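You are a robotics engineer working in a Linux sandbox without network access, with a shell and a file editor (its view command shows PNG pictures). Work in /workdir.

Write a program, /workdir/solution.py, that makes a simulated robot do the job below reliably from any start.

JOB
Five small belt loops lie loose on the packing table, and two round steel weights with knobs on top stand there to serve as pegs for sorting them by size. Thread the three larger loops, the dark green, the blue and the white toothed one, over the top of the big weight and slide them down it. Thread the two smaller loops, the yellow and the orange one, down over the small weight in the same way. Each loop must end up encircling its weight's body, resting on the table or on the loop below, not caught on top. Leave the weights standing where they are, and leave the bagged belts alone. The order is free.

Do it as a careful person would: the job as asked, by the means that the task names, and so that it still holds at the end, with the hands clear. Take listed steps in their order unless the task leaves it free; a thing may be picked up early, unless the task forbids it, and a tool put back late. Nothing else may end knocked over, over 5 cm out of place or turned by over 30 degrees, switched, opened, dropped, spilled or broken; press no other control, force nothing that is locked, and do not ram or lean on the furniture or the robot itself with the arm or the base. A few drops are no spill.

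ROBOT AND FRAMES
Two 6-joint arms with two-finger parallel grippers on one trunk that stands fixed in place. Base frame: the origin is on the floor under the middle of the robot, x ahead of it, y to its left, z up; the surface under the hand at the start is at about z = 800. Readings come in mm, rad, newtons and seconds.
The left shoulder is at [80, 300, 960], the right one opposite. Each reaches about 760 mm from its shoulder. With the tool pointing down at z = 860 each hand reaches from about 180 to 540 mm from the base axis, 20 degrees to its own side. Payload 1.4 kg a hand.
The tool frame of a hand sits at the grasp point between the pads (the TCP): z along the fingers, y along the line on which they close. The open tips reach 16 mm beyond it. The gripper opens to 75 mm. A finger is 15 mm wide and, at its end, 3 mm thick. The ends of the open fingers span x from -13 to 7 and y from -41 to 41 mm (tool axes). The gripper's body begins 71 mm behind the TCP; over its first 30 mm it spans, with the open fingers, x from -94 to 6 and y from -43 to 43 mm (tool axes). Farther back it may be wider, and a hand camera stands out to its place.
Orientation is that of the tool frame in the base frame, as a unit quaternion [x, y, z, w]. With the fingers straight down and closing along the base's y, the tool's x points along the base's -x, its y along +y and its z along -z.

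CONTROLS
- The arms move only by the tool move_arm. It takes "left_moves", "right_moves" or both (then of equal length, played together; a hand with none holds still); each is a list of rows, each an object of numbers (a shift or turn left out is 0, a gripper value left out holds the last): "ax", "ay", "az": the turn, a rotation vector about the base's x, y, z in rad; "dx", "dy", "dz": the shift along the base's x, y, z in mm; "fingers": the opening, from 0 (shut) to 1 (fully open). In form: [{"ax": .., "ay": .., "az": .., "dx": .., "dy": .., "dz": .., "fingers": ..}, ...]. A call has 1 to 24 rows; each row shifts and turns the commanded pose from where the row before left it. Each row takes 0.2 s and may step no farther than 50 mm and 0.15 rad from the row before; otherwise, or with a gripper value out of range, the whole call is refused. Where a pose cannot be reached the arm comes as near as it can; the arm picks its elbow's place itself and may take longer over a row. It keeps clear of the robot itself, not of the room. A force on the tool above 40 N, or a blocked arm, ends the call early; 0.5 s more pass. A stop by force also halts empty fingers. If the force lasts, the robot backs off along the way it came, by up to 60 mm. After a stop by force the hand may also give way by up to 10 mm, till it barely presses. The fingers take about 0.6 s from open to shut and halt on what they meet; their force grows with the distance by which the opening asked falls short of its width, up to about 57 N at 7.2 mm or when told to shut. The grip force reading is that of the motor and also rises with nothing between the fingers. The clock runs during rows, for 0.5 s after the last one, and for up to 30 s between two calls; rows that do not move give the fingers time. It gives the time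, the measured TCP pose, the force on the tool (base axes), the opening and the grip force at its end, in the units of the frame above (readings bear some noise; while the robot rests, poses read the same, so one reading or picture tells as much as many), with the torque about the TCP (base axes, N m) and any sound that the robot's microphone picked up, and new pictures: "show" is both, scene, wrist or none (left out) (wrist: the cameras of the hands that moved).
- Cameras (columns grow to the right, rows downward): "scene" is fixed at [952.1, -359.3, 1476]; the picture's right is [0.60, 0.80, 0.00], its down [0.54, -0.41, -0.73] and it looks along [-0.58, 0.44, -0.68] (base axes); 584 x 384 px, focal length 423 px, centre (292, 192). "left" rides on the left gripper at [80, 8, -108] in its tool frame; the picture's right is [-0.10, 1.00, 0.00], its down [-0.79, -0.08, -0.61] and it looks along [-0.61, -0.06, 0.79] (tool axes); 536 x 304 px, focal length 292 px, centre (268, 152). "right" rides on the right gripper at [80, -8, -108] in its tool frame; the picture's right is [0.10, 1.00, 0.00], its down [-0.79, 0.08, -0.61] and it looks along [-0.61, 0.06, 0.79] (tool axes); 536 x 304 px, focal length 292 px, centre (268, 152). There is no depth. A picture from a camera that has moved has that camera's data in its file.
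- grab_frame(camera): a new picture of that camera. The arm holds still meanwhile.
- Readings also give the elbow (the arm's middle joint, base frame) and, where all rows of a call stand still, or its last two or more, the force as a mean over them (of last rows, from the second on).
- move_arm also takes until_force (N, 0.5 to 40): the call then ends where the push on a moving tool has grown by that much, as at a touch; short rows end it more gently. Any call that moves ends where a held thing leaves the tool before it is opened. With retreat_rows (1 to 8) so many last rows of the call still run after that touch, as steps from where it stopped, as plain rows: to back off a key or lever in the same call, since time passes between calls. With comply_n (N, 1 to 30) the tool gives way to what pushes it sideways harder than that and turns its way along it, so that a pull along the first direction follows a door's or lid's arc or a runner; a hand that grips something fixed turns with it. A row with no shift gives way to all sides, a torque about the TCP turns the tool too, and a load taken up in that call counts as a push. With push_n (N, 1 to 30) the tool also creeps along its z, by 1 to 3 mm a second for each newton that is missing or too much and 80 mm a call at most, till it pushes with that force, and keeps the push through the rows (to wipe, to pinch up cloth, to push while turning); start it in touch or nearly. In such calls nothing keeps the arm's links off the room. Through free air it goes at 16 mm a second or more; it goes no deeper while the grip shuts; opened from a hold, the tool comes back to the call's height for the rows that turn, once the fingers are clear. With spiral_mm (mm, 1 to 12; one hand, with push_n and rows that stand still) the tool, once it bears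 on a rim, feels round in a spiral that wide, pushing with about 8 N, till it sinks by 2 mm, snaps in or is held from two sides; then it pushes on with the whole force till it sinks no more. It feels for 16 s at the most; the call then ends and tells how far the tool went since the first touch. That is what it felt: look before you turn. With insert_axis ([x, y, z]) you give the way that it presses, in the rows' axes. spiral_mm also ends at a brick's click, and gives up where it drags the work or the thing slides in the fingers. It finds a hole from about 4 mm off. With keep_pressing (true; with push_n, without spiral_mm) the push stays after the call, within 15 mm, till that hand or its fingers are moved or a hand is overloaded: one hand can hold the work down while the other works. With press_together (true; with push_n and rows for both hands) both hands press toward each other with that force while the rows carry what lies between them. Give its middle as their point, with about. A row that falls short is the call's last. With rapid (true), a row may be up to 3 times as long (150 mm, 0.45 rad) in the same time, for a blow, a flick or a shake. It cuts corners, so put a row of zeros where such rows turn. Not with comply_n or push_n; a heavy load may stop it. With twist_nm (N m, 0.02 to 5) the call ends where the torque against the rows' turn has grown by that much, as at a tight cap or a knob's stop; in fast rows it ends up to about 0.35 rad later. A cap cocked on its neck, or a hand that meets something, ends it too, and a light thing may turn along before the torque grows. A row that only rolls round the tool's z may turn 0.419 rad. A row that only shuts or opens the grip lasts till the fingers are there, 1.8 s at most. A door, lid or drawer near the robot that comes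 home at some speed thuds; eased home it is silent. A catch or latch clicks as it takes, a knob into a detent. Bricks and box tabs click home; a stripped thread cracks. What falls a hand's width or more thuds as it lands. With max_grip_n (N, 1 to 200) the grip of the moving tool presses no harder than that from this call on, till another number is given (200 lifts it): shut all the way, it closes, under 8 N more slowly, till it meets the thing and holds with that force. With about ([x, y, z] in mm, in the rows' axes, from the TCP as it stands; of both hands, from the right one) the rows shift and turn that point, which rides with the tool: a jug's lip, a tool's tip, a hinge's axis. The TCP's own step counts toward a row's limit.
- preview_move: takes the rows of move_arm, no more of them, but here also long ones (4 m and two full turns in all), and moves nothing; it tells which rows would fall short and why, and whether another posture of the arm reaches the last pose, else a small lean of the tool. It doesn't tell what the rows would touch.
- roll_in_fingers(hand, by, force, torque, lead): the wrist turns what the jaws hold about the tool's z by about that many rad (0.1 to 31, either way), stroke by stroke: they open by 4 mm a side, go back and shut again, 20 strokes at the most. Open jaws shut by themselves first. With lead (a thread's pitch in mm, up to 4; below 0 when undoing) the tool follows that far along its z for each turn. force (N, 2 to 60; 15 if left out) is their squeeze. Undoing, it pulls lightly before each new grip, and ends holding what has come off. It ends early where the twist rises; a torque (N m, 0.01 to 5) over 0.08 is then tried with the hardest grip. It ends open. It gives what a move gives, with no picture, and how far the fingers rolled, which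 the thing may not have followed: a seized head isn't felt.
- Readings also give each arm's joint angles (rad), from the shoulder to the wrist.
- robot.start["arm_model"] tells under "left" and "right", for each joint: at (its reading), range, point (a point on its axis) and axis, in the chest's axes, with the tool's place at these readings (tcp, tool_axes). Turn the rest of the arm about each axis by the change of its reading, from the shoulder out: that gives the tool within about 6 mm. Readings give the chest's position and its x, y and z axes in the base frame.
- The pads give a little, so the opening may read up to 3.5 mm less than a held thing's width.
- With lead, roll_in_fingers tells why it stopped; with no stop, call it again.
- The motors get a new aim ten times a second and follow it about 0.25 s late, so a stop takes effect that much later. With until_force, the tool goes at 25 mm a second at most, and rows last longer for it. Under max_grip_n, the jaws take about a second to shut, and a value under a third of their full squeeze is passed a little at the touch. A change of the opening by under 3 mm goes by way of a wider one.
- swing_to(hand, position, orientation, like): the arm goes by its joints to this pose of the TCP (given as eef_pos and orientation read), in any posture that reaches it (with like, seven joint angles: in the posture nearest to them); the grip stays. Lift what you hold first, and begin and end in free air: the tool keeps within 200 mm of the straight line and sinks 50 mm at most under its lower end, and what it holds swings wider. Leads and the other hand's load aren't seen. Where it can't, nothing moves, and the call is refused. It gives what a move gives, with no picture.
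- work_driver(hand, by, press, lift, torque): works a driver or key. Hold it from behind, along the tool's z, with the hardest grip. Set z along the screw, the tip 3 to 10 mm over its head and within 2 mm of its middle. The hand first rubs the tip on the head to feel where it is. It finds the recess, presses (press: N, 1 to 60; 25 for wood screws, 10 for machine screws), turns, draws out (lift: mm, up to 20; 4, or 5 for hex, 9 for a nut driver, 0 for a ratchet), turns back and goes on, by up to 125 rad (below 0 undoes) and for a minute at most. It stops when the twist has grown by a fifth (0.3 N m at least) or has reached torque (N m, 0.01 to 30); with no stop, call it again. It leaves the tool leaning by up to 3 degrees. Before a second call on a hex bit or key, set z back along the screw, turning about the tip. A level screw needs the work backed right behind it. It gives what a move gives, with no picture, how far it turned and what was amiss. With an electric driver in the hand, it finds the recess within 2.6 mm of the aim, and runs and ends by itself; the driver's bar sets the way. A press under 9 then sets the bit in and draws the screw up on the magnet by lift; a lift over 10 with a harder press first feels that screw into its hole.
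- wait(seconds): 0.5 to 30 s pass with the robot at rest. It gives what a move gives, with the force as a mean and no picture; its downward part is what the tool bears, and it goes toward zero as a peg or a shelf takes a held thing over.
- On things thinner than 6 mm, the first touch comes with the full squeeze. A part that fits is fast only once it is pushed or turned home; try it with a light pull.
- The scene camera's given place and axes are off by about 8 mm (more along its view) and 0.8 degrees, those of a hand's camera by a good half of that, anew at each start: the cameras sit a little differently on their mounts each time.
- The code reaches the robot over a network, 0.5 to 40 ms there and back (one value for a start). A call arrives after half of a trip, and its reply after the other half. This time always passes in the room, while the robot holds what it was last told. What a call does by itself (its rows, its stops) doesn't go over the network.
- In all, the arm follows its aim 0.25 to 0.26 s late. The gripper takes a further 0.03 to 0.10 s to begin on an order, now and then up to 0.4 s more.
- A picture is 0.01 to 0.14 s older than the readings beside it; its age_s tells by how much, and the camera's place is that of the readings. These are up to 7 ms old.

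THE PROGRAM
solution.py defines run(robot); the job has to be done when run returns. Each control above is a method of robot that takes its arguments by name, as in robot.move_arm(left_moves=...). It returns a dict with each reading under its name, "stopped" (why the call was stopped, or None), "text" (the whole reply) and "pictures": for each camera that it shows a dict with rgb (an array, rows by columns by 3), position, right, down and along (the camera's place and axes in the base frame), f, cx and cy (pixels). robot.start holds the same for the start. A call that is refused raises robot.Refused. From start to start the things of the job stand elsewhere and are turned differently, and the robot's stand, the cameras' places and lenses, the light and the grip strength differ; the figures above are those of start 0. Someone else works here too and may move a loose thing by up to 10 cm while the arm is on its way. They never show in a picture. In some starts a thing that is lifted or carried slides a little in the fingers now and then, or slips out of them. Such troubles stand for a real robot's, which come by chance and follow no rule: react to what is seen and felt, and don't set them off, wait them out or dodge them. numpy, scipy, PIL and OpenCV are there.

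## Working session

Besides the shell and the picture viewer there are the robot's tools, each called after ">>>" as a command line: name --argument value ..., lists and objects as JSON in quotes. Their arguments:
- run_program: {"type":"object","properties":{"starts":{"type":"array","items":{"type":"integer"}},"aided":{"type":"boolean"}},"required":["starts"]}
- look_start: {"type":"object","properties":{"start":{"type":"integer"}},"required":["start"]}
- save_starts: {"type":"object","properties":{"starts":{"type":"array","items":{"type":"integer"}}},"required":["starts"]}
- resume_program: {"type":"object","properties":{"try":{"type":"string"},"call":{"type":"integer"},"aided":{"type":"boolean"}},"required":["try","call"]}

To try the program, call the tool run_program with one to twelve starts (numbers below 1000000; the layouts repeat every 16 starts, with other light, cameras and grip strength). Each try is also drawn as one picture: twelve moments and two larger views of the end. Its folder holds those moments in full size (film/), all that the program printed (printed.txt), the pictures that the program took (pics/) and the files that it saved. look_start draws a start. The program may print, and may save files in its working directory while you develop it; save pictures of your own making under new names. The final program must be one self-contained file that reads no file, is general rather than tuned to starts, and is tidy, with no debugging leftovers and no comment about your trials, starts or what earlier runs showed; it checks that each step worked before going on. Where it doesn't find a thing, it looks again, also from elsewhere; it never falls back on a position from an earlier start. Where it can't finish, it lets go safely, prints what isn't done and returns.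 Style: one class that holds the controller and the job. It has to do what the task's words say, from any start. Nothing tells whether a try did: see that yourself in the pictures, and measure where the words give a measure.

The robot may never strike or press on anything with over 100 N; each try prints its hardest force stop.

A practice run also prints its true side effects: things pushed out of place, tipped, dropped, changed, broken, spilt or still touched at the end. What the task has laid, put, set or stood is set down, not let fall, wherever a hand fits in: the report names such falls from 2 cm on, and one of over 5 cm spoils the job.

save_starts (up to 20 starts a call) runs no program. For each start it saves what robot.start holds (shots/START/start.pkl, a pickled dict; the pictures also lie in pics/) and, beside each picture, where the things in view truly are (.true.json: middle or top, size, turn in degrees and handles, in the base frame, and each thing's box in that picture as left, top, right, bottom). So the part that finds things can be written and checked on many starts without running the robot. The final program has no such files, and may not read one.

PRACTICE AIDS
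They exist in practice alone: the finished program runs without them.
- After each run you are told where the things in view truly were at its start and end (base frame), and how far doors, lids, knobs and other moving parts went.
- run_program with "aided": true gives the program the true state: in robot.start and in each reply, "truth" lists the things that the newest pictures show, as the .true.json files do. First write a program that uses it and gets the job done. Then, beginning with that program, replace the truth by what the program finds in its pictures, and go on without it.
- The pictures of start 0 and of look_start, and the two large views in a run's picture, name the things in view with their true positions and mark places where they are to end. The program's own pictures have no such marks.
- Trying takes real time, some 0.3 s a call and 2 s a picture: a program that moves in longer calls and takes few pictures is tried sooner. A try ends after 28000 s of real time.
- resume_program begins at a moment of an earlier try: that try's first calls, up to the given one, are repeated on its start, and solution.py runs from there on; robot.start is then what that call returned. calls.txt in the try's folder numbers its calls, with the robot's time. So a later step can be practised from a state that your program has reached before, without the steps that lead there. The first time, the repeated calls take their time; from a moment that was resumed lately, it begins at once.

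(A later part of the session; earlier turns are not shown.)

```bash
cd /workdir; cat src/c_arm.py src/d_job.py src/z_tail.py
```

```text
    # ---------------------------------------------------------------- arms

    def measured(self, hand):
        turn = Rotation.from_quat(self.reading[hand + "_orientation"]).as_rotvec()
        return rigid(self.reading[hand + "_eef_pos"], turn)

    def tool(self, hand):
        return displaced(self.measured(hand), self.fix[hand])

    def opening(self, hand):
        return self.reading[hand + "_opening"]

    def forward(self, hand, angles):
        """Tool poses and Jacobians for rows of joint angles."""
        model = self.start["arm_model"][hand]
        pose, lines = rigid(np.tile(self.start["chest position"], (len(angles), 1))), []
        for joint, angle in zip(JOINTS, angles.T):
            point, axis = np.array(model["point"][joint]), np.array(model["axis"][joint])
            pose = pose @ rigid(point, np.outer(angle - model["at"][joint], axis / norm(axis)))
            lines.append((pose[:, :3, 3], pose[:, :3, :3] @ axis))
            pose = pose @ rigid(-point)
        pose = pose @ rigid(model["tcp"], Rotation.from_matrix(model["tool_axes"]).inv().as_rotvec())
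        return pose, np.dstack([np.c_[np.cross(axis, pose[:, :3, 3] - point), axis] for point, axis in lines])

    def solve(self, hand, poses, margin=0.06):
        """Joint angles for a stack of poses as read, and by how much these are missed."""
        model = self.start["arm_model"][hand]
        low, high = (np.array(model["range"])[JOINTS] + (margin, -margin)).T
        low[2] += 0.35 + 2 * margin
        angles = np.tile(np.array(model["at"])[JOINTS], (len(poses), 1))
        for _ in range(40):
            reached, jacobian = self.forward(hand, angles)
            error, jacobian = offset(poses, reached) * SCALE, jacobian * SCALE[:, None]
            beyond = angles - np.clip(angles, low, high)
            wall = 1e6 * (beyond != 0)
            damping = (30 + 30 * norm(error, axis=1)[:, None] + wall)[:, None] * np.eye(6)
            pull = np.einsum("nij,ni->nj", jacobian, error) - wall * beyond
            step = np.linalg.solve(jacobian.swapaxes(1, 2) @ jacobian + damping, pull[..., None])[..., 0]
            angles += step / np.maximum(1, 3 * norm(step, axis=1))[:, None]
            if np.abs(step).max() < 1e-5:
                break
        return angles, norm(offset(poses, self.forward(hand, angles)[0]) * SCALE, axis=1)

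    def bearing(self, hand, spot):
        """Direction from the arm's first joint to a spot."""
        base = np.add(self.start["arm_model"][hand]["point"][0], self.start["chest position"])
        return np.arctan2(spot[..., 1] - base[1], spot[..., 0] - base[0])

    def play(self, hand, rows, **options):
        """Send rows to one arm, and notice when they were cut short or the load is gone."""
        for first in range(0, len(rows), 24):
            self.reading = self.robot.move_arm(**{hand + "_moves": rows[first:first + 24]}, **options)
            if self.reading["stopped"]:
                self.command[hand] = self.measured(hand)
            if hand == self.holder:
                self.place[self.held] = self.tool(hand) @ self.grasp
                if self.opening(hand) < 0.4:
                    name, self.held, self.holder = self.held, None, None
                    self.forget(name)
                    raise Setback(f"the {name} loop is no longer in the fingers")
            if self.reading["stopped"]:
                raise Setback(self.reading["stopped"])

    def grip(self, hand, opening):
        self.play(hand, [{"fingers": min(1.0, opening / OPEN)}, {"dx": 0.0}])

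    def move(self, hand, goal, step=30.0, opening=None, touching=False):
        """Take the tool straight to a pose, leading each joint by its friction.

        Gives the shift that is still missing. Moves that touch nothing teach the leads.
        """
        start = self.measured(hand)
        change = offset(displaced(goal, -self.fix[hand]), start)
        count = int(max(norm(change[:3]), 350 * norm(change[3:])) / step) + 1
        path = self.solve(hand, displaced(start, np.outer(np.linspace(0, 1, count + 1), change)), 0.05)[0]
        path[0], commanded = self.solve(hand, np.array([start, self.command[hand]]), -0.1)[0]
        leads, ways = [np.clip(commanded - path[0], *self.lead[hand][::-1])], np.zeros(6)
        for turn in np.diff(path, axis=0):
            ways = np.where(np.abs(turn) > 5e-4 / count, np.sign(turn), ways)
            leads.append(np.select([ways > 0, ways < 0], self.lead[hand], leads[-1]))
        rows = []
        for aim in self.forward(hand, (path + leads)[1:])[0]:
            row = offset(aim, self.command[hand])
            parts = int(max(norm(row[:3]) / 48, norm(row[3:]) / 0.14)) + 1
            rows += [dict(zip(("dx", "dy", "dz", "ax", "ay", "az"), map(float, row / parts)))] * parts
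            self.command[hand] = aim
        if opening is not None:
            rows[0] = dict(rows[0], fingers=min(1.0, opening / OPEN))
        self.parked.discard(hand)
        self.doubt[hand] = np.hypot(self.doubt[hand], 0.02 * norm(change[:3]) + 5 * norm(change[3:]))
        self.play(hand, rows + [{"dx": 0.0}])
        if not touching:
            short = path[-1] - self.solve(hand, self.measured(hand)[None], -0.1)[0][0]
            taught = self.lead[hand] + 0.2 * short * np.array([ways > 0, ways < 0])
            self.lead[hand] = np.clip(taught, LEAD - 0.02, LEAD + 0.02)
        return goal[:3, 3] - self.tool(hand)[:3, 3]

    def settle(self, hand, goal, sideways, vertical):
        """Correct the tool's place until it is that near to a pose."""
        for _ in range(6):
            missing = (goal - self.tool(hand))[:3, 3]
            if norm(missing[:2]) < sideways and abs(missing[2]) < vertical:
                return
            self.move(hand, goal, step=8.0)

    def raised(self, hand, pose):
        """The tool's pose, lifted where need be so that it and its load are at travel height."""
        points = self.hull(OPEN)
        if hand == self.holder:
            points = np.r_[points, apply(self.grasp, self.rim(self.held))]
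        return rigid(UP * max(0.0, TRAVEL - apply(pose, points)[:, 2].min())) @ pose

    def rise(self, hand):
        pose = self.tool(hand)
        if self.raised(hand, pose)[2, 3] > pose[2, 3] + 6:
            self.move(hand, self.raised(hand, pose), step=12.0)

    def travel(self, hand, goal, opening=None):
        """Go over everything to a pose, or to the travel height above it."""
        for other in HANDS:
            if other != hand:
                self.park(other)
        self.rise(hand)
        if norm(self.move(hand, self.raised(hand, goal), opening=opening)) > 40:
            raise Setback(f"the {hand} hand did not get where it was sent")

    def park(self, hand):
        """Take a hand out of the other's way and out of the scene camera's view of the table."""
        if hand not in self.parked:
            side = HANDS[hand]
            self.rise(hand)
            self.move(hand, flat((300, 380 * side), 0.3 * side, 150) @ DOWN)
            self.parked.add(hand)

    # ---------------------------------------------------------------- finding things

    def snapshot(self, hand):
        self.play(hand, [{"dx": 0.0}], show="wrist")
        return self.view(self.reading["pictures"][hand], hand)

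    def scene(self):
        return self.view(self.robot.grab_frame(camera="scene")["pictures"]["scene"])

    def forget(self, name):
        del self.place[name]
        if name in self.threaded:
            self.threaded.remove(name)

    def follow(self, view, name, slack, least=0.42):
        """Find a resting thing near its known place, and correct the hand's pose by it.

        The hand takes as much of the difference as its doubt allows, the thing the rest.
        """
        hand, known = view["hand"], self.place[name]
        doubt = self.doubt[hand] * np.array([1, 1, 0.6, 0.004, 0.004, 0])
        loose = (slack, slack, 0, 0, 0, 0.012 * slack + 0.03 if name == "green" else 1e-3)
        seen, share = self.match(view, name, known, doubt + loose)
        if name in WEIGHTS and norm(seen[:3, 3] - self.stand.get(name, np.inf)) > 42:
            least = WEIGHT_FIT
        if share < least or self.taken(name, seen[:3, 3]):
            return False
        if norm((seen - known)[:2, 3]) > 42:
            doubt[:2] = 0
        self.place[name] = displaced(seen, np.clip(offset(known, seen), -2.5 * doubt, 2.5 * doubt))
        if name in WEIGHTS:
            self.place[name] = flat(self.place[name][:3, 3])
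            self.stand[name] = self.place[name][:3, 3]
        correction = self.place[name] @ inv(seen)
        view["pose"], view["tool"] = correction @ view["pose"], correction @ view["tool"]
        self.fix[hand] = offset(view["tool"], self.measured(hand))
        self.doubt[hand] = max(2.0, 0.4 * self.doubt[hand]) if name in WEIGHTS else 2.0
        if self.held:
            self.place[self.held] = view["tool"] @ self.grasp
        return True

    def follow_held(self, view):
        """Measure how the held loop sits in the fingers."""
        name = self.held
        for shift, turn in ((5, 0.06), (10, 0.25)):
            spread = [shift] * 3 + [turn, turn, 1.5 * turn if name == "green" else 1e-3]
            seen, share = self.match(view, name, self.place[name], spread)
            if share > 0.45:
                self.place[name], self.grasp = seen, inv(view["tool"]) @ seen
                return
        raise Setback(f"the {name} loop is not seen in the fingers")

    def follow_others(self, view, name):
        """Bring the places of the loose things around one thing up to date."""
        for other, place in self.place.items():
            near = norm(place[:2, 3] - self.place[name][:2, 3]) < 170
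            loose = other not in (name, self.held, *self.threaded)
            if near and loose and self.exposure(view, other, place) > 0.5:
                spread = (15, 15, 2, 0.01, 0.01, 0.1 if other == "green" else 1e-3)
                seen, share = self.match(view, other, place, spread)
                if share > 0.55 and not self.taken(other, seen[:3, 3]):
                    self.place[other] = rigid((seen - place)[:3, 3] * (1, 1, 0)) @ place

    def guesses(self, view, name):
        """Groups of poses in which a thing may be, with their spread: level ones, then propped ones."""
        radius, oval = THINGS[name]["axes"][0], name == "green"
        yaws, turn = np.radians(np.arange(0, 180 if oval else 1, 30)), 0.3 if oval else 1e-3
        spots = ([self.stand[name]] if name in self.stand else []) + self.candidates(view, name)
        lift, lean = (8, 0.04) if view["hand"] else (4, 0.01)
        for spot in spots:
            yield flat(spot, yaws), (14, 14, lift, lean, lean, turn)
        if view["hand"] and name in LOOPS:
            ways = np.radians(np.arange(0, 360, 60))
            leans = np.r_[[0 * UP], 0.8 * np.c_[np.cos(ways), np.sin(ways), 0 * ways]]
            turns = rigid(turn=np.outer(yaws[::2], UP))[:, None]
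            for spot in spots[:3]:
                ray = view["pose"][:3, 3] - spot
                poses = rigid(spot + 0.7 * radius * ray / ray[2], leans) @ turns
                yield poses.reshape(-1, 4, 4), (14, 14, 14, 0.2, 0.2, max(turn, 0.1))

    def possible(self, name, pose):
        """Whether a thing can be there: the spot is not taken, and a loop does not cut into a weight."""
        if name in LOOPS:
            wall = apply(pose, np.vstack([self.rim(name) + UP * z for z in (2, LOOPS[name]["height"])]))
            if self.clearance(wall, [weight for weight in WEIGHTS if weight in self.place]) < -5:
                return False
        return not self.taken(name, pose[:3, 3])

    def discover(self, view, name):
        """Look for a thing all over the table and note its place; tells whether it was found."""
        for weight in WEIGHTS:
            if view["hand"] and name in LOOPS and weight in self.place:
                self.follow(view, weight, slack=2)
        best, share = None, 0.45 if name in LOOPS else WEIGHT_FIT
        for poses, spread in self.guesses(view, name):
            for pose, fit in (self.match(view, name, pose, spread) for pose in poses):
                if name in WEIGHTS or not view["hand"] or tilt(pose) < 0.17 and pose[2, 3] < TABLE + 10:
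                    pose = flat(pose[:3, 3], heading(pose))
                if fit > share and self.possible(name, pose) and self.exposure(view, name, pose) > 0.3:
                    best, share = pose, fit
            if share > 0.63:
                break
        if best is not None:
            self.place[name] = best
        return best is not None

    def vantage(self, hand, spot, lift=0.0):
        """The most upright pose from which the hand's camera has a clear view of a spot."""
        back = 30 + (80 + 1.4 * lift) * np.sin(LEANS) + 0.5 * lift
        aside = (45 + 65 * np.sin(LEANS)) * (np.sign(self.grasp[1, 3]) if hand == self.holder else 0)
        over = flat(spot, self.bearing(hand, spot), TRAVEL - TABLE + lift)
        poses = over @ rigid(np.c_[-back, aside, 0 * back]) @ leaning(LEANS) @ rigid(-TIP)
        cost = self.solve(hand, displaced(poses, -self.fix[hand]), 0.1)[1] + 10 * LEANS
        if hand == self.holder:
            cost -= 60 * (poses @ self.grasp)[:, 2, 2] + 10 * LEANS
        return poses[cost.argmin()]

    def inspect(self, hand, name):
        """Take the hand's camera to a thing, and after it if it has been moved."""
        for lift, least in ((0, 0.55), (40, 0.5), (0, 0.42)):
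            sought = self.place[name]
            self.travel(hand, self.vantage(hand, sought[:3, 3], lift), None if self.held else OPEN)
            view = self.snapshot(hand)
            if self.held:
                self.follow_held(view)
            if self.follow(view, name, 8, least):
                self.follow_others(view, name)
                return view
            if not self.discover(view, name):
                self.discover(self.scene(), name)
            self.doubt[hand] = max(self.doubt[hand], 10.0)
        self.refuted.append((name, sought))
        if self.taken(name, self.place[name][:3, 3]):
            self.forget(name)
        raise Setback(f"the {name} {'loop' if name in LOOPS else 'weight'} is not where it was")

    def survey(self, names):
        """Find those of the things whose place is unknown: in the scene, else with the hands."""
        spots = [(spot, 20) for spot in self.stand.values()]
        spots += [(np.array([x, y]), 90) for y in (100, -100, 300, -300) for x in (450, 640)]
        for spot, lift in [(None, 0)] + spots:
            if all(name in self.place for name in names):
                return
            if spot is None:
                for hand in HANDS:
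                    self.park(hand)
                view = self.scene()
            else:
                hand = nearer(spot)
                self.travel(hand, self.vantage(hand, spot, lift), OPEN)
                view = self.snapshot(hand)
< truncated lines 287-346 >
... pose) * SCALE, axis=-1), 40, 10)
                      for pose in self.missed)
        for hand in HANDS:
            pick = self.effort(hand, self.place[name] @ pinches, [name], 20) + shunned
            drop = self.drop_effort(hand, name, spot, pinches[:, :, 0])[1].min(axis=-1)
            total = pick + drop[..., None] + unfit + 20 * (self.parked == {hand})
            options.append((total.min(), hand, pinches.reshape(-1, 4, 4)[total.argmin()]))
            picks.append(pick.min())
            drops.append(drop.min())
        cost, hand, pinch = min(options, key=lambda option: option[0])
        if min(picks) >= NEVER or min(drops) >= NEVER:
            raise Setback(f"the {name} loop or its goal is out of reach")
        return hand, pinch, NEVER if cost >= NEVER else cost - 2 * max(min(drops), 25)

    def plan(self, name, aside):
        """Hand and pinch for a loop, and whether it first has to be set aside for a better grip."""
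        if not aside:
            hand, pinch, excess = self.choose(name)
            if excess < (50 if name == "green" and not self.moves[name] else NEVER):
                return hand, pinch, False
        hand, pinch, excess = self.choose(name, self.free_spot(name))
        if excess >= NEVER or self.moves[name] > 4:
            raise Setback(f"there is no way to move the {name} loop")
        return hand, pinch, True

    def free_spot(self, name):
        """A bare spot of the table, away from everything, on the loop's way to its weight."""
        spots = lattice(np.arange(400, 580, 15.0), np.arange(-280, 281, 15.0), [TABLE + 3])
        discs = spots[:, None] + np.concatenate([self.rim("blue") * size for size in (0.1, 0.6, 1.25)])
        view = self.scene()
        cost = 400 * ramp(sample(self.bare(view), self.project(view, discs)).mean(axis=1), 0.97, 0.7)
        for other, place in self.place.items():
            if other != name:
                gap = norm(spots[:, :2] - place[:2, 3], axis=1) - LOOPS[name]["axes"][0]
                gap -= THINGS[other]["axes"][0] + 30 * (other in WEIGHTS)
                cost += 0.5 * np.maximum(30 - gap, 0) ** 2
        middle = np.mean([self.place[each][1, 3] for each in (name, LOOPS[name]["weight"])
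                          if each in self.place])
        return spots[(cost + 0.3 * norm(spots[:, :2] - (450, middle), axis=1)).argmin()]

    def rest_height(self, name):
        """Height at which a loop comes to rest on its weight."""
        weight = LOOPS[name]["weight"]
        if not self.passes(name):
            return WEIGHTS[weight]["shoulder"]
        return sum(LOOPS[other]["height"] for other in self.threaded
                   if other != name and LOOPS[other]["weight"] == weight and self.passes(other))

    @staticmethod
    def passes(name):
        """Whether the loop's hole is wide enough for its weight's body."""
        loop = LOOPS[name]
        return loop["axes"][1] - loop["wall"] > WEIGHTS[loop["weight"]]["axes"][0]

    def descent(self, hand):
        """Stages for the held loop from over the knob down to the release.

        Each is a pose in the weight's frame and the room there is to either side. Lower
        down, the loop shifts toward the fingers to leave the inner one room.
        """
        name, weight, pinch = self.held, LOOPS[self.held]["weight"], inv(self.grasp)
        poses, cost = self.drop_effort(hand, name, None, pinch)
        if cost.min() >= NEVER:
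            self.attempts = 0
            raise Setback(f"the {weight} weight is out of reach with this grip")
        turn = rigid(turn=heading(poses[cost.argmin()]) * UP)
        fingers = apply(turn @ pinch, self.hull(2.0, whole=False))
        hole = apply(turn, self.rim(name, LOOPS[name]["wall"] + LOOPS[name]["sag"]))
        shifts = lattice(np.arange(-8, 8.1, 0.5), np.arange(-8, 8.1, 0.5), [0])
        widest = WEIGHTS[weight]["axes"][0] if self.passes(name) else WEIGHTS[weight]["knob"]
        wall_room = norm((hole + shifts[:, None])[..., :2], axis=2).min(axis=1) - widest
        shifts, wall_room = shifts[wall_room > 0.5], wall_room[wall_room > 0.5]
        walls = apply(self.place[weight], apply(turn, self.rim(name)) + shifts[:, None])
        foreign = [other for other in self.place if LOOPS.get(other, {}).get("weight", other) != weight]

        def best(height, above=0.0):
            finger_room = self.distance(weight, fingers + (shifts + height * UP)[:, None]).min(axis=1)
            room = np.min([wall_room, finger_room, self.clearance(walls + height * UP, foreign)], axis=0)
            index = (room - 0.02 * norm(shifts, axis=1)).argmax()
            return rigid(shifts[index] + (height + above) * UP) @ turn, room[index]

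        top, shoulder, low = WEIGHTS[weight]["height"], WEIGHTS[weight]["shoulder"], self.rest_height(name)
        if not self.passes(name):
            return [best(low, above) for above in (top + 8 - low, 8, 0)]
        heights = np.arange(low + 3, min(low + 12, shoulder - 8) + 0.1)
        release = next((height for height in heights if best(height)[1] >= 2), heights[-1])
        return [best(top + 8), best(shoulder - 4, above=9), best(release)]

    def encircles(self, name):
        """Whether a loop lies round its weight, as low as it can go."""
        weight = LOOPS[name]["weight"]
        pose = inv(self.place[weight]) @ self.place[name]
        axis = apply(inv(pose), pose[None, 2, 3] * UP[None])[0]
        heights = apply(pose, self.rim(name))[:, 2] - WEIGHTS[weight]["shoulder"]
        low = heights.max() < -3 if self.passes(name) else np.abs(heights).max() < 9
        return low and norm(axis[:2] / LOOPS[name]["axes"]) < 1

    def obstacles(self, name):
        """The other loops that lie where this one has to go down."""
        if not self.passes(name):
            return []
        weight = self.place[LOOPS[name]["weight"]]
        return [other for other in LOOPS if other != name and other in self.place
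                and not (other in self.threaded and self.passes(other))
                and norm((apply(self.place[other], self.rim(other)) - weight[:3, 3])[:, :2], axis=1).min()
                < LOOPS[name]["axes"][0] + 14]

    # ---------------------------------------------------------------- the job

    def pick(self, hand, name, pinch):
        """Pinch a loop's wall and lift it."""
        hover = rigid(UP * (DEPTH + 14)) @ pinch
        self.travel(hand, self.place[name] @ hover, GAPE)
        for _ in range(3):
            self.move(hand, self.place[name] @ hover, step=12.0)
            if not self.follow(self.snapshot(hand), name, slack=3):
                raise Setback(f"the {name} loop is not under the hand")
            if norm((self.place[name] @ hover - self.tool(hand))[:2, 3]) < 12:
                break
        self.settle(hand, self.place[name] @ hover, 3.0, 7.0)
        goal = self.place[name] @ pinch
        self.missed.append(goal.copy())
        height = apply(goal, TIP[None])[0, 2] - TABLE
        if self.place[name][2, 3] < TABLE + 4:
            missing = self.move(hand, rigid(-UP * (height + 7)) @ goal, step=5.0, touching=True)
            if missing[2] < -16:
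                raise Setback(f"the fingers came down on something at the {name} loop")
            goal[2, 3] = self.tool(hand)[2, 3] + height
        self.move(hand, goal, step=6.0, touching=True)
        if height > 2:
            self.settle(hand, goal, 4.0, 2.0)
        self.grip(hand, 0.0)
        if not 0.4 <= self.opening(hand) < 12:
            self.grip(hand, GAPE)
            raise Setback(f"the fingers did not close on the wall of the {name} loop")
        self.missed.pop()
        self.held, self.holder, self.grasp = name, hand, inv(pinch)
        if name in self.threaded:
            self.threaded.remove(name)
        self.rise(hand)

    def let_go(self, hand, height):
        """Leave the held loop to rest at that height; if it clings to a finger, brush it off."""
        name, self.held, self.holder = self.held, None, None
        self.place[name] = flat(self.place[name][:3, 3], heading(self.place[name]), height)
        self.grip(hand, self.opening(hand) + EASE)
        above = rigid(UP * (DEPTH + 4)) @ self.tool(hand)
        for sway in (0, 6, -6, 9, -9):
            self.move(hand, rigid(sway * self.place[name][:3, 1]) @ above, step=4.0, touching=True)
            carried = self.tool(hand) @ self.grasp
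            seen, share = self.match(self.snapshot(hand), name, carried, (3, 3, 3, 0.05, 0.05, 0.05))
            if share < 0.45 or seen[2, 3] < carried[2, 3] - 5:
                break
        self.rise(hand)

    def set_aside(self, spot):
        """Set the held loop down on the table, turned so that its ends are easy to pinch."""
        hand, name = self.holder, self.held
        poses, cost = self.drop_effort(hand, name, spot, inv(self.grasp))
        if name == "green":
            cost += 80 * np.cos(heading(poses) - self.bearing(hand, spot)) ** 2
        goal = poses[cost.argmin()]
        self.travel(hand, goal @ inv(self.grasp))
        self.move(hand, rigid(UP * 15) @ goal @ inv(self.grasp), step=12.0)
        self.move(hand, rigid(UP * -7) @ goal @ inv(self.grasp), step=6.0, touching=True)
        self.moves[name] += 1
        self.let_go(hand, 0.0)

    def lower(self, hand, stages):
        """Lower the held loop stage by stage, looking at each; tells whether it got down."""
        name, weight = self.held, LOOPS[self.held]["weight"]

        def goal(stage, sink=0.0):
            return rigid(-sink * UP) @ self.place[weight] @ stage @ inv(self.grasp)

        for index, (stage, room) in enumerate(stages):
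            last = index == len(stages) - 1
            resting = last and not self.passes(name)
            missing = self.move(hand, goal(stage, 4 * resting), 6.0 if index else 10.0, touching=last)
            if index == 1 and missing[2] < -7:
                return False
            for _ in range(4):
                view = self.snapshot(hand)
                self.follow_held(view)
                if not self.follow(view, weight, slack=0.5 if index else 2):
                    raise Setback(f"the {weight} weight is not under the loop")
                if last:
                    fall = self.place[name][2, 3] - TABLE - self.rest_height(name)
                    return self.encircles(name) and (fall < 18 or not self.attempts)
                error = norm((goal(stage) - self.tool(hand))[:2, 3])
                self.settle(hand, goal(stage), max(1.3, 0.35 * room), 5.0)
                if error < max(3, 0.8 * room):
                    break

    def thread(self):
        """Lower the held loop over its weight, let go and look at the result."""
        hand, name, weight = self.holder, self.held, LOOPS[self.held]["weight"]
        self.inspect(hand, weight)
        if self.obstacles(name):
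            self.attempts = 0
            raise Setback(f"another loop lies against the {weight} weight")
        stages = self.descent(hand)
        self.travel(hand, self.place[weight] @ stages[0][0] @ inv(self.grasp))
        if not self.lower(hand, stages):
            raise Setback(f"the {name} loop caught on the {weight} weight")
        if self.passes(name):
            outward = rigid((0, -np.sign(self.grasp[1, 3]) * 0.6 * EASE, 0))    # room for the inner finger
            self.move(hand, self.tool(hand) @ outward, touching=True)
        self.let_go(hand, self.rest_height(name))
        self.threaded.append(name)
        self.verify(hand, name)

    def verify(self, hand, name):
        """Look whether a loop that was put on its weight lies round it, and those below still do."""
        weight = LOOPS[name]["weight"]
        view = self.inspect(hand, weight)
        spread = (4, 4, 4, 0.08, 0.08, 0.1 if name == "green" else 1e-3)
        self.place[name], share = self.match(view, name, self.place[name], spread)
        unseen = share < 0.35 or self.taken(name, self.place[name][:3, 3])
        astray = [other for other in self.threaded if LOOPS[other]["weight"] == weight
                  and (other == name and unseen or not self.encircles(other))]
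        for other in astray:
            self.forget(other)
        if astray:
            raise Setback(f"not round the {weight} weight: " + ", ".join(astray))

    def fetch(self, name):
        """Pick up a loop, or first one that lies in its way."""
        self.survey([name, LOOPS[name]["weight"]])
        obstacles, aside = self.obstacles(name), False
        if obstacles:
            name = obstacles[0]
            aside = not (self.passes(name) and LOOPS[name]["weight"] in self.place) or self.obstacles(name)
        goal = self.place.get(LOOPS[name]["weight"], self.place[name])
        self.inspect(nearer((2 * self.place[name] + goal)[:3, 3]), name)
        if not aside and self.encircles(name):
            self.threaded.append(name)
            return
        hand, pinch, aside = self.plan(name, aside)
        if hand in self.parked:
            self.inspect(hand, name)
        self.attempts = 0 if aside else 3
        self.pick(hand, name, pinch)

    def advance(self, name):
        """Do the next thing that brings a loop nearer to its weight."""
        if not self.held:
            self.fetch(name)
        elif self.attempts and LOOPS[name]["weight"] in self.place:
            self.attempts -= 1
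            self.thread()
        else:
            self.set_aside(self.free_spot(name))

    def report(self):
        for name, loop in LOOPS.items():
            if name not in self.threaded:
                print(f"Not done: the {name} loop is not on the {loop['weight']} weight.")
            elif self.passes(name):
                print(f"Done: the {name} loop lies round the body of the {loop['weight']} weight.")
            else:
                print(f"Not done in full: the {name} loop lies round the neck of the {loop['weight']} "
                      "weight, on its shoulder. Its hole is narrower than the body.")

    def attempt(self, step, argument):
        """Take a step, and tell whether it went without a setback."""
        try:
            step(argument)
        except (Setback, self.robot.Refused) as setback:
            print(f"Setback: {setback}.")
            return False
        return True

    def run(self):
        for hand, picture in self.start["pictures"].items():
            if hand in HANDS:
                self.view(picture, hand)
        for _ in range(STEPS):
            waiting = [name for name in LOOPS if name not in self.threaded and self.setbacks[name] < PATIENCE]
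            if not (self.held or waiting):
                break
            name = self.held or waiting[0]
            self.setbacks[name] += not self.attempt(self.advance, name)
        if self.held:
            self.attempt(self.set_aside, self.free_spot(self.held))
        for hand in 2 * list(HANDS):
            self.attempt(self.park, hand)
        self.report()


def run(robot):
    LoopSorter(robot).run()
```

```bash
cd /workdir; sed -n 148,215p src/d_job.py; cat dev/build.sh dev/tr.sh; cat dev/debug.py
```

```text
                view = self.scene()
            else:
                hand = nearer(spot)
                self.travel(hand, self.vantage(hand, spot, lift), OPEN)
                view = self.snapshot(hand)
            for name in THINGS:
                if name not in self.place:
                    self.discover(view, name)
        if not all(name in self.place for name in names):
            self.refuted.clear()
            raise Setback("not found: " + ", ".join(name for name in names if name not in self.place))

    # ---------------------------------------------------------------- planning

    def clearance(self, points, names):
        """Least distance from each set of points to these things."""
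        return np.min([self.distance(name, apply(inv(self.place[name]), points)).min(axis=-1)
                       for name in names] + [np.full(points.shape[:-2], 100.0)], axis=0)

    def effort(self, hand, poses, ignored, rise):
        """Cost of working at tool poses, and that much above them: reach, lean and room."""
        twist = np.abs((heading(poses) - self.bearing(hand, poses[..., :3, 3]) + np.pi) % (2 * np.pi) - np.pi)
        cost, fair = np.full(twist.shape, NEVER), twist < 1.45
        poses = poses[fair]
        angles, miss = self.solve(hand, displaced(rigid(UP * rise) @ poses, -self.fix[hand]), 0.1)
        points = apply(poses, np.r_[self.hull(GAPE), self.hull(GAPE / 4, whole=False)])
        room = self.clearance(points, [name for name in self.place if name not in ignored])
        cost[fair] = (np.degrees(tilt(poses)) + 15 * twist[fair] ** 2
                      + 30 * ramp(angles[:, 2], 1.05, 0.5) + 25 * miss + 0.7 * np.maximum(12 - room, 0) ** 2
                      + NEVER * ((miss > 4) | (room < -1) | (points[..., 2].min(axis=1) < TABLE - 4)))
        return cost

    @staticmethod
    def pinches(name):
        """Tool poses that pinch a loop's wall, in its frame, by lean, side and way round it."""
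        loop, normal = LOOPS[name], np.radians(np.arange(0, 360, 10))
        a, b = np.subtract(loop["axes"], loop["wall"] / 2 + loop["sag"])
        wall = np.c_[a * a * np.cos(normal), b * b * np.sin(normal), 0 * normal]
        wall /= np.hypot(a * np.cos(normal), b * np.sin(normal))[:, None]
        tools = leaning(LEANS)
        tools[:, 0, 3] = -tools[:, 0, :3] @ PAD
        tools[:, 2, 3] = loop["height"] - DEPTH - tools[:, 2, :3] @ TIP
        sides = rigid(wall, np.multiply.outer([normal - np.pi / 2, normal + np.pi / 2], UP))
        return sides @ tools[:, None, None]

    def drop_effort(self, hand, name, spot, pinches):
        """Loop poses at a spot, or on its weight if that is None, and their cost with each pinch."""
        ignored, rise, height, yaws = [name], 20, 0, np.radians(np.arange(0, 360, 10))
        if spot is None:
            weight = LOOPS[name]["weight"]
            ignored += [weight, *self.threaded]
            spot, height, rise = self.place[weight][:3, 3], 12, WEIGHTS[weight]["height"] - 4
        poses = flat(spot, yaws, height)
        return poses, self.effort(hand, poses @ pinches[..., None, :, :], ignored, rise)

    def choose(self, name, spot=None):
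        """The hand and pinch that best take a loop to a spot, or else onto its weight.

        Also gives the cost, less what the goal would cost with the best grip for it.
        """
        pinches, options, picks, drops = self.pinches(name), [], [], []
        # The oval loop has room for a finger beside the knob only near its ends.
        beside_knob = np.abs(np.degrees(np.arcsin(np.abs(pinches[..., 1, 1]).round(6))) - 30)
        unfit = 0.3 * beside_knob + NEVER * (beside_knob > 16) if name == "green" and spot is None else 0
        shunned = sum(40 * ramp(norm(offset(self.place[name] @ pinches, pose) * SCALE, axis=-1), 40, 10)
                      for pose in self.missed)
        for hand in HANDS:
            pick = self.effort(hand, self.place[name] @ pinches, [name], 20) + shunned
#!/bin/bash
cd /workdir
if [ "$1" = final ]; then cat src/a_head.py src/b_vision.py src/c_arm.py src/d_job.py src/z_tail.py > solution.py
else cat src/a_head.py src/b_vision.py src/c_arm.py src/d_job.py dev/debug.py $1 > solution.py; fi
python3 -m py_compile solution.py && wc -l solution.py
#!/bin/bash
# tr.sh run start from to
awk -v a=${3:-0} -v b=${4:-9999} '$1>=a && $1<=b' /workdir/runs/$1_start$2/trace.txt | sed -e 's/  */ /g' -e 's/\[ /[/g' -e 's/ \]/]/g' | cut -c1-${5:-150}


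import pickle, time, os, traceback
np.set_printoptions(precision=1, suppress=True, linewidth=200)
NAMES={'90 mm flat belt':'blue','90 mm timing belt':'white','green belt':'green','60 mm flat belt':'yellow','54 mm flat belt':'orange'}
def tkey(t):
    if t['name']=='check weight': return 'big' if t['size'][0]>50 else 'small'
    return NAMES.get(t['name'])
class Dev(LoopSorter):
    def __init__(s, robot):
        s.f=open('trace.txt','w'); s.truth={}; s.nv=0; s.views=[]; s.calls=0; s.t0=time.time()
        super().__init__(robot)
    def say(s,*a): print('%3d %5.1f'%(s.calls,s.reading['time']),*a,file=s.f,flush=True)
    def play(s,hand,rows,**o):
        s.calls+=(len(rows)+23)//24
        try: super().play(hand,rows,**o)
        finally:
            if o.get('show'): s.note(s.reading)
    def note(s,r):
        for t in r.get('truth') or []:
            k=tkey(t)
            if k:
                old=s.truth.get(k)
                if old and k!=s.held and norm(np.subtract(old['centre'],t['centre']))>1.9: s.say('   TRUTH',k,old['centre'],'->',t['centre'],'tilt',t['tilt'])
                s.truth[k]=t
    def scene(s):
        s.calls+=1; r=s.robot.grab_frame(camera='scene'); s.note(r); return s.view(r['pictures']['scene'])
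    def view(s,pic,hand=None):
        v=super().view(pic,hand); s.nv+=1; v['n']=s.nv; v['rgb']=pic['rgb']; v['fits']={}
        s.views.append(dict(n=s.nv,pic={k:pic[k] for k in ('rgb','position','right','down','along','f','cx','cy')},hand=hand,measured=hand and s.measured(hand),fix=hand and s.fix[hand].copy(),
            opening=hand and s.opening(hand),place=dict(s.place),truth=dict(s.truth),held=s.held,threaded=list(s.threaded),matches=[]))
        return v
    def match(s,view,name,prior,spread):
        pose,share=super().match(view,name,prior,spread)
        s.views[view['n']-1]['matches'].append(dict(name=name,prior=prior,spread=np.array(spread,float),pose=pose,share=share,cam=view['pose'].copy(),tool=view.get('tool'),place=dict(s.place)))
        if not getattr(s,'quiet',0):
            o=offset(pose,prior); s.say('   match v%d'%view['n'],name,'%.2f'%share,o[:3],np.degrees(o[3:]),'n',len(s.outline(view,name,pose)[0]),'sp %.1f'%spread[0])
        return pose,share
    def discover(s,view,name,*a,**k):
        s.quiet=1; r=super().discover(view,name,*a,**k); s.quiet=0
        s.say('discover v%d'%view['n'],view['hand'],name,r and s.place[name][:3,3],r and round(np.degrees(tilt(s.place[name]))),s.truth.get(name,{}).get('centre'),s.truth.get(name,{}).get('tilt')); return r
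    def follow(s,view,name,slack,least=.42):
        r=super().follow(view,name,slack,least); h=view['hand']
        if r and s.held and name in s.truth and s.held in s.truth and name in WEIGHTS:
            mid=lambda k:apply(s.place[k],np.array([[0,0,THINGS[k]['height']/2]]))[0]
            s.say('   rel seen',mid(s.held)-mid(name),'true',np.subtract(s.truth[s.held]['centre'],s.truth[name]['centre']),'tilt %.1f'%np.degrees(np.arccos(min(1,s.place[s.held][2,2]))),s.truth[s.held]['tilt'],'fix',s.fix[h][:3],np.degrees(s.fix[h][3:]))
        elif r: s.say('   fix',s.fix[h][:3],np.degrees(s.fix[h][3:]))
        return r
    def move(s,hand,goal,step=30.0,opening=None,touching=False):
        m=super().move(hand,goal,step,opening,touching)
        s.say('move',hand[0],goal[:3,3],'lean %.0f'%np.degrees(np.arccos(min(1,-goal[2,2]))),'hd %.0f'%np.degrees(heading(goal)),'miss',m,'rot %.1f'%np.degrees(norm(offset(goal,s.tool(hand))[3:])),'F',s.reading[hand+'_wrist_force'],'op',s.opening(hand),'T' if touching else '')
        return m
    def grip(s,hand,opening):
        super().grip(hand,opening); s.say('grip %.1f'%opening,'->',s.opening(hand))
    def choose(s,name,spot=None):
        r=super().choose(name,spot); p=r[1]
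        s.say('CHOOSE',name,spot,r[0],'lean %.0f'%np.degrees(np.arccos(min(1,-p[2,2]))),'nu %.0f'%np.degrees(np.arccos(abs(p[0,1]))),'excess %.0f'%r[2]); return r
    def descent(s,hand):
        r=super().descent(hand); s.say('DESCENT',s.held,*[(p[:3,3],round(float(q),1)) for p,q in r]); return r
    def finish(s):
        s.scene()
        s.say('end real %.0f'%(time.time()-s.t0), 'leads', {h:(1000*l).round().tolist() for h,l in s.lead.items()})
        pickle.dump(s.views,open('views.pkl','wb'))
def run(robot):
    d=Dev(robot)
    _i=Setback.__init__
    def init(e,*a): Exception.__init__(e,*a); d.say('SETBACK',*a)
    Setback.__init__=init
    try: (globals().get('experiment') or Dev.run)(d)
    finally: d.finish()
```

```bash
cd /workdir; dev/tr.sh 037 154 232 262 220; cat runs/037_start154/printed.txt | head -60; sed -n 245,262p runs/037_start154/calls.txt | cut -c1-300
```

```text
232 692.6 move r [594.9 -173.4 903.4] lean 30 hd 13 miss [0.6 -0.2 -0.9] rot 0.4 F [6.9, 1.3, -0.9] op 74.4 
233 693.3 match v83 green 0.72 [2.6 -3. 0.7] [0.1 -0. -0.3] n 77 sp 12.2
233 693.3 fix [-17.7 3.6 12.3] [-0.3 -3.8 0.2]
233 693.3 match v83 big 0.64 [-0.7 0.7 5.5] [-0.6 0. -0.] n 139 sp 15.0
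233 693.3 CHOOSE green None right lean 30 nu 30 excess 1000
234 693.3 CHOOSE green [445. -55. 803.] right lean 40 nu 70 excess 57
235 697.0 move r [640.2 -135.8 902.8] lean 40 hd 11 miss [-1.1 -0.6 -1.6] rot 1.4 F [9.5, 2.1, 1.4] op 29.4 
236 699.0 move r [640.2 -135.8 843.3] lean 40 hd 11 miss [0.1 -0.8 -3.8] rot 0.2 F [-14.0, -3.1, -0.6] op 29.4 
237 699.8 match v85 green 0.00 [0. 0. 0.] [0. 0. 0.] n 0 sp 6.2
237 699.8 SETBACK the green loop is not under the hand
238 701.7 move r [639.8 -135.1 902.8] lean 40 hd 11 miss [1.2 0.1 2.5] rot 0.4 F [7.7, 1.4, 0.5] op 29.4 
239 703.1 move r [587.7 -175.1 903.1] lean 35 hd 13 miss [-3.9 -2.5 -10.] rot 2.6 F [-10.4, -1.4, -3.3] op 74.7 
240 703.8 match v86 green 0.43 [38.7 5.8 5.9] [0. -0.6 8.1] n 105 sp 11.8
240 703.8 discover v86 right green [679.1 -153.5 816.9] 2 [670.0, -154.0, 806.0] 0
241 729.6 move r [562.4 -181.1 943.4] lean 30 hd 13 miss [3.1 -0.5 16.1] rot 1.7 F [1.5, -0.3, -1.9] op 74.7 
242 730.3 match v87 green 0.78 [-22.5 -5.6 -16.2] [0.8 -0.7 -4.2] n 67 sp 18.1
242 730.3 fix [6.3 11.1 28.9] [-1.2 -3.1 0.2]
242 730.3 CHOOSE green None right lean 35 nu 40 excess 38
243 733.2 move r [639.8 -140.3 904.3] lean 36 hd 39 miss [0.6 1. -6.4] rot 0.4 F [3.1, 1.1, 2.2] op 29.4 
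244 735.0 move r [639.8 -140.3 858.1] lean 36 hd 39 miss [-1.9 -1.4 -7.1] rot 0.7 F [0.6, 0.7, 1.0] op 29.4 
245 735.8 match v88 green 0.50 [1.6 8.8 0.6] [-0.9 1.2 -3.3] n 107 sp 7.5
245 735.8 fix [3.8 1.5 27.5] [-0.2 -4.3 0.1]
246 737.8 move r [640.7 -138.1 858.1] lean 36 hd 36 miss [-0.2 0.1 -3.3] rot 0.2 F [2.1, 0.3, 0.7] op 29.4 
247 739.6 move r [641.4 -138.4 836.1] lean 36 hd 36 miss [-3.7 -0.7 -7.8] rot 0.6 F [7.5, 1.2, 1.6] op 29.4 T
248 740.8 move r [641.4 -138.4 836.1] lean 36 hd 36 miss [-3.6 -1.5 -6.6] rot 1.0 F [2.3, 0.2, 1.6] op 29.4 
249 741.8 move r [641.4 -138.4 836.1] lean 36 hd 36 miss [-4. -1.5 -6.6] rot 0.9 F [-3.7, -2.1, 0.3] op 29.4 
250 742.8 move r [641.4 -138.4 836.1] lean 36 hd 36 miss [-3.6 -1.6 -6.4] rot 0.9 F [-1.6, -0.6, 1.7] op 29.4 
251 743.8 move r [641.4 -138.4 836.1] lean 36 hd 36 miss [-3.5 -0.5 -5.8] rot 0.9 F [0.6, 0.9, 1.0] op 29.4 
252 744.7 move r [641.4 -138.4 836.1] lean 36 hd 36 miss [-3.7 -0.4 -5.7] rot 0.9 F [-1.0, 0.3, 1.1] op 29.4 
253 745.7 move r [641.4 -138.4 836.1] lean 36 hd 36 miss [-3.5 -1.2 -5.7] rot 0.8 F [-3.2, -0.7, 1.8] op 29.4 
254 746.9 grip 0.0 -> 1.6
255 748.8 move r [645.4 -134.2 907.8] lean 37 hd 37 miss [-2.3 -0.1 1.5] rot 1.2 F [8.3, 1.5, 0.8] op 1.2 
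256 751.0 move r [513. -262.8 907.7] lean 35 hd 15 miss [-35.4 -17.2 -36.1] rot 11.3 F [-1.8, 1.5, 1.0] op 1.2 
256 751.0 SETBACK the right hand did not get where it was sent
257 752.4 move r [513. -262.8 907.7] lean 35 hd 15 miss [7.8 -2.3 5.5] rot 0.7 F [-8.1, 0.2, -1.2] op 1.2 
258 753.2 TRUTH white [575.0, -159.0, 824.0] -> [459.0, -245.0, 824.0] tilt 0
258 753.2 TRUTH big [579.0, -162.0, 833.0] -> [455.0, -251.0, 833.0] tilt 0
258 753.2 TRUTH blue [575.0, -166.0, 808.0] -> [460.0, -245.0, 808.0] tilt 0
258 753.2 match v89 green 0.85 [-12.6 -1.7 -2.8] [-4.2 15.1 -1.] n 75 sp 5.0
258 753.2 match v89 big 0.09 [-15.7 -32.3 0.4] [-0.5 0.2 0.] n 213 sp 14.5
258 753.2 discover v89 right big False False [455.0, -251.0, 833.0] 0
259 753.2 discover v90 None big [455.3 -253.5 800.] 0 [455.0, -251.0, 833.0] 0
260 760.4 move r [507.1 -261.7 919.6] lean 35 hd 15 miss [5.7 1.1 13.1] rot 1.9 F [0.0, -0.6, -1.5] op 1.2 
261 762.7 move r [310.8 -363.7 942.] lean 47 hd 7 miss [-1.9 1.8 0.3] rot 0.5 F [2.7, 0.1, 0.8] op 1.2 
262 763.5 match v91 green 0.49 [-1.6 -0.6 0.2] [-0.3 0.3 -0.6] n 76 sp 5.0
262 763.5 match v91 big 0.59 [11.1 11.2 14.3] [1. 0.9 0.] n 230 sp 19.6
262 763.5 rel seen [-139.6 -152.2 79.4] true [-129. -153. 80.] tilt 3.6 3 fix [-9.4 -7.4 13.] [-1.3 -5.3 0.2]
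262 763.5 DESCENT green (array([0., 0., 74.]), 3.0) (array([0. , 0. , 52.1]), 3.0) (array([0. , 0. , 44.1]), 3.0)
Setback: another loop lies against the big weight.
Setback: the green loop is not where it was.
Setback: the green loop is not under the hand.
Setback: the green loop is not under the hand.
Setback: the green loop is not where it was.
Setback: the green loop is not where it was.
Setback: not found: green.
Setback: the green loop is not under the hand.
Setback: the green loop is not under the hand.
Setback: the right hand did not get where it was sent.
Setback: the green loop caught on the big weight.
Setback: the green loop caught on the big weight.
Done: the blue loop lies round the body of the big weight.
Done: the white loop lies round the body of the big weight.
Done: the orange loop lies round the body of the small weight.
Done: the yellow loop lies round the body of the small weight.
Not done: the green loop is not on the big weight.
245 735.8 s move_arm
246 737.8 s move_arm
247 739.6 s move_arm
248 740.8 s move_arm
249 741.8 s move_arm
250 742.8 s move_arm
251 743.8 s move_arm
252 744.7 s move_arm
253 745.7 s move_arm
254 746.9 s move_arm
255 748.8 s move_arm
256 751.0 s move_arm
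257 752.4 s move_arm
258 753.2 s move_arm
259 755.6 s grab_frame
260 760.4 s move_arm
261 762.7 s move_arm
262 763.5 s move_arm
```

```bash
cd /workdir; grep -n "SETBACK\|CHOOSE\|discover\|TRUTH" runs/037_start154/trace.txt | sed -e 's/  */ /g' | cut -c1-170 | head -120
```

```text
5: 5 5.9 discover v3 None blue [ 495.6 -195.9 800. ] 0 [501.0, -193.0, 808.0] 0
6: 5 5.9 discover v3 None white [484.1 -73.3 800. ] 0 [490.0, -70.0, 808.0] 0
7: 5 5.9 discover v3 None orange [414.4 220.8 800. ] 0 [417.0, 225.0, 804.0] 0
8: 5 5.9 discover v3 None yellow [479.8 40.5 800. ] 0 [483.0, 44.0, 806.0] 0
9: 5 5.9 discover v3 None green [ 665. -156.9 800. ] 0 [670.0, -154.0, 806.0] 0
10: 5 5.9 discover v3 None big [577.5 -92.4 800. ] 0 [581.0, -89.0, 833.0] 0
11: 5 5.9 discover v3 None small [586.4 172.3 800. ] 0 [590.0, 176.0, 819.0] 0
16: 7 13.2 CHOOSE white None right lean 35 nu 70 excess -0
19: 10 19.2 TRUTH big [581.0, -89.0, 833.0] -> [578.0, -162.0, 833.0] tilt 0
31: 18 31.2 discover v6 right big [ 568.9 -169.3 800. ] 0 [578.0, -162.0, 833.0] 0
36: 20 35.5 SETBACK another loop lies against the big weight
42: 27 44.6 TRUTH white [433.0, -77.0, 933.0] -> [450.0, -87.0, 808.0] tilt 0
47: 30 50.0 discover v10 right green False False [670.0, -154.0, 806.0] 0
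48: 31 50.0 discover v11 None green [ 665.3 -156.9 800. ] 0 [670.0, -154.0, 806.0] 0
52: 34 70.2 discover v12 right green [ 716.9 -143.4 832.2] 5 [670.0, -154.0, 806.0] 0
55: 36 84.3 discover v13 right green [ 667.4 -145.3 800. ] 0 [670.0, -154.0, 806.0] 0
56: 36 84.3 SETBACK the green loop is not where it was
62: 38 89.0 CHOOSE blue None right lean 30 nu 80 excess -1
100: 64 128.4 TRUTH blue [576.0, -164.0, 822.0] -> [575.0, -166.0, 808.0] tilt 0
111: 70 137.1 CHOOSE white None right lean 30 nu 60 excess -0
146: 95 177.9 TRUTH white [577.0, -160.0, 827.0] -> [575.0, -159.0, 824.0] tilt 0
157:101 190.3 CHOOSE orange None left lean 24 nu 80 excess -2
190:123 223.7 TRUTH small [590.0, 176.0, 819.0] -> [589.0, 172.0, 819.0] tilt 0
191:123 223.7 TRUTH orange [589.0, 178.0, 815.0] -> [589.0, 176.0, 804.0] tilt 0
201:128 231.7 CHOOSE yellow None left lean 24 nu 60 excess -2
233:150 265.6 TRUTH yellow [584.0, 171.0, 821.0] -> [582.0, 170.0, 814.0] tilt 1
241:155 274.1 discover v47 None green [ 664.1 -156.9 800. ] 0 [670.0, -154.0, 806.0] 0
245:157 279.0 discover v48 right green [ 668.4 -161. 800. ] 0 [670.0, -154.0, 806.0] 0
250:159 282.8 CHOOSE green None right lean 30 nu 30 excess 1000
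251:160 282.8 CHOOSE green [ 445. -160. 803.] right lean 35 nu 60 excess 52
255:163 288.3 SETBACK the green loop is not under the hand
259:166 292.2 discover v52 right green [ 665.2 -154.6 820.1] 15 [670.0, -154.0, 806.0] 0
264:168 307.9 CHOOSE green None right lean 24 nu 40 excess 24
268:171 313.1 SETBACK the green loop is not under the hand
272:174 317.0 discover v55 right green False False [670.0, -154.0, 806.0] 0
273:175 317.0 discover v56 None green [ 664.3 -156.9 800. ] 0 [670.0, -154.0, 806.0] 0
277:177 329.8 discover v57 right green [ 663.8 -157.6 800. ] 0 [670.0, -154.0, 806.0] 0
281:179 339.2 discover v58 right green [ 651.3 -155.9 803.3] 15 [670.0, -154.0, 806.0] 0
282:179 339.2 SETBACK the green loop is not where it was
284:181 354.6 discover v59 None green False False [670.0, -154.0, 806.0] 0
288:183 377.5 discover v60 right green False False [670.0, -154.0, 806.0] 0
292:186 399.4 discover v61 left green [ 658.9 -116.2 819.4] 2 [670.0, -154.0, 806.0] 0
296:189 411.0 discover v62 right green False False [670.0, -154.0, 806.0] 0
297:190 411.0 discover v63 None green False False [670.0, -154.0, 806.0] 0
301:192 447.8 discover v64 right green False False [670.0, -154.0, 806.0] 0
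302:193 447.8 discover v65 None green False False [670.0, -154.0, 806.0] 0
305:195 491.4 discover v66 right green False False [670.0, -154.0, 806.0] 0
306:196 491.4 discover v67 None green False False [670.0, -154.0, 806.0] 0
307:196 491.4 SETBACK the green loop is not where it was
309:198 526.8 discover v68 None green False False [670.0, -154.0, 806.0] 0
313:200 551.6 discover v69 right green False False [670.0, -154.0, 806.0] 0
317:203 573.5 discover v70 left green False False [670.0, -154.0, 806.0] 0
320:205 582.4 discover v71 left green False False [670.0, -154.0, 806.0] 0
323:207 598.6 discover v72 left green False False [670.0, -154.0, 806.0] 0
327:210 606.1 discover v73 right green False False [670.0, -154.0, 806.0] 0
331:212 620.3 discover v74 right green False False [670.0, -154.0, 806.0] 0
334:215 639.7 discover v75 left green False False [670.0, -154.0, 806.0] 0
337:217 642.9 discover v76 left green False False [670.0, -154.0, 806.0] 0
340:220 648.5 discover v77 right green False False [670.0, -154.0, 806.0] 0
343:222 652.1 discover v78 right green False False [670.0, -154.0, 806.0] 0
344:222 652.1 SETBACK not found: green
346:224 676.9 discover v79 None green [ 664.9 -156.9 800. ] 0 [670.0, -154.0, 806.0] 0
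351:226 682.5 CHOOSE green None right lean 30 nu 30 excess 1000
352:227 682.5 CHOOSE green [445. -70. 803.] right lean 40 nu 70 excess 56
356:230 689.4 SETBACK the green loop is not under the hand
362:233 693.3 CHOOSE green None right lean 30 nu 30 excess 1000
363:234 693.3 CHOOSE green [445. -55. 803.] right lean 40 nu 70 excess 57
367:237 699.8 SETBACK the green loop is not under the hand
371:240 703.8 discover v86 right green [ 679.1 -153.5 816.9] 2 [670.0, -154.0, 806.0] 0
375:242 730.3 CHOOSE green None right lean 35 nu 40 excess 38
391:256 751.0 SETBACK the right hand did not get where it was sent
393:258 753.2 TRUTH white [575.0, -159.0, 824.0] -> [459.0, -245.0, 824.0] tilt 0
394:258 753.2 TRUTH big [579.0, -162.0, 833.0] -> [455.0, -251.0, 833.0] tilt 0
395:258 753.2 TRUTH blue [575.0, -166.0, 808.0] -> [460.0, -245.0, 808.0] tilt 0
398:258 753.2 discover v89 right big False False [455.0, -251.0, 833.0] 0
399:259 753.2 discover v90 None big [ 455.3 -253.5 800. ] 0 [455.0, -251.0, 833.0] 0
420:272 777.2 SETBACK the green loop caught on the big weight
442:286 795.5 SETBACK the green loop caught on the big weight
449:294 805.6 TRUTH green [465.0, -250.0, 874.0] -> [417.0, -122.0, 806.0] tilt 0
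452:296 807.8 TRUTH green [417.0, -122.0, 806.0] -> [418.0, -121.0, 809.0] tilt 6
455:298 810.1 TRUTH green [418.0, -121.0, 809.0] -> [416.0, -125.0, 806.0] tilt 0
458:300 812.7 TRUTH green [416.0, -125.0, 806.0] -> [417.0, -121.0, 810.0] tilt 8
461:302 815.5 TRUTH green [417.0, -121.0, 810.0] -> [414.0, -128.0, 806.0] tilt 0
```

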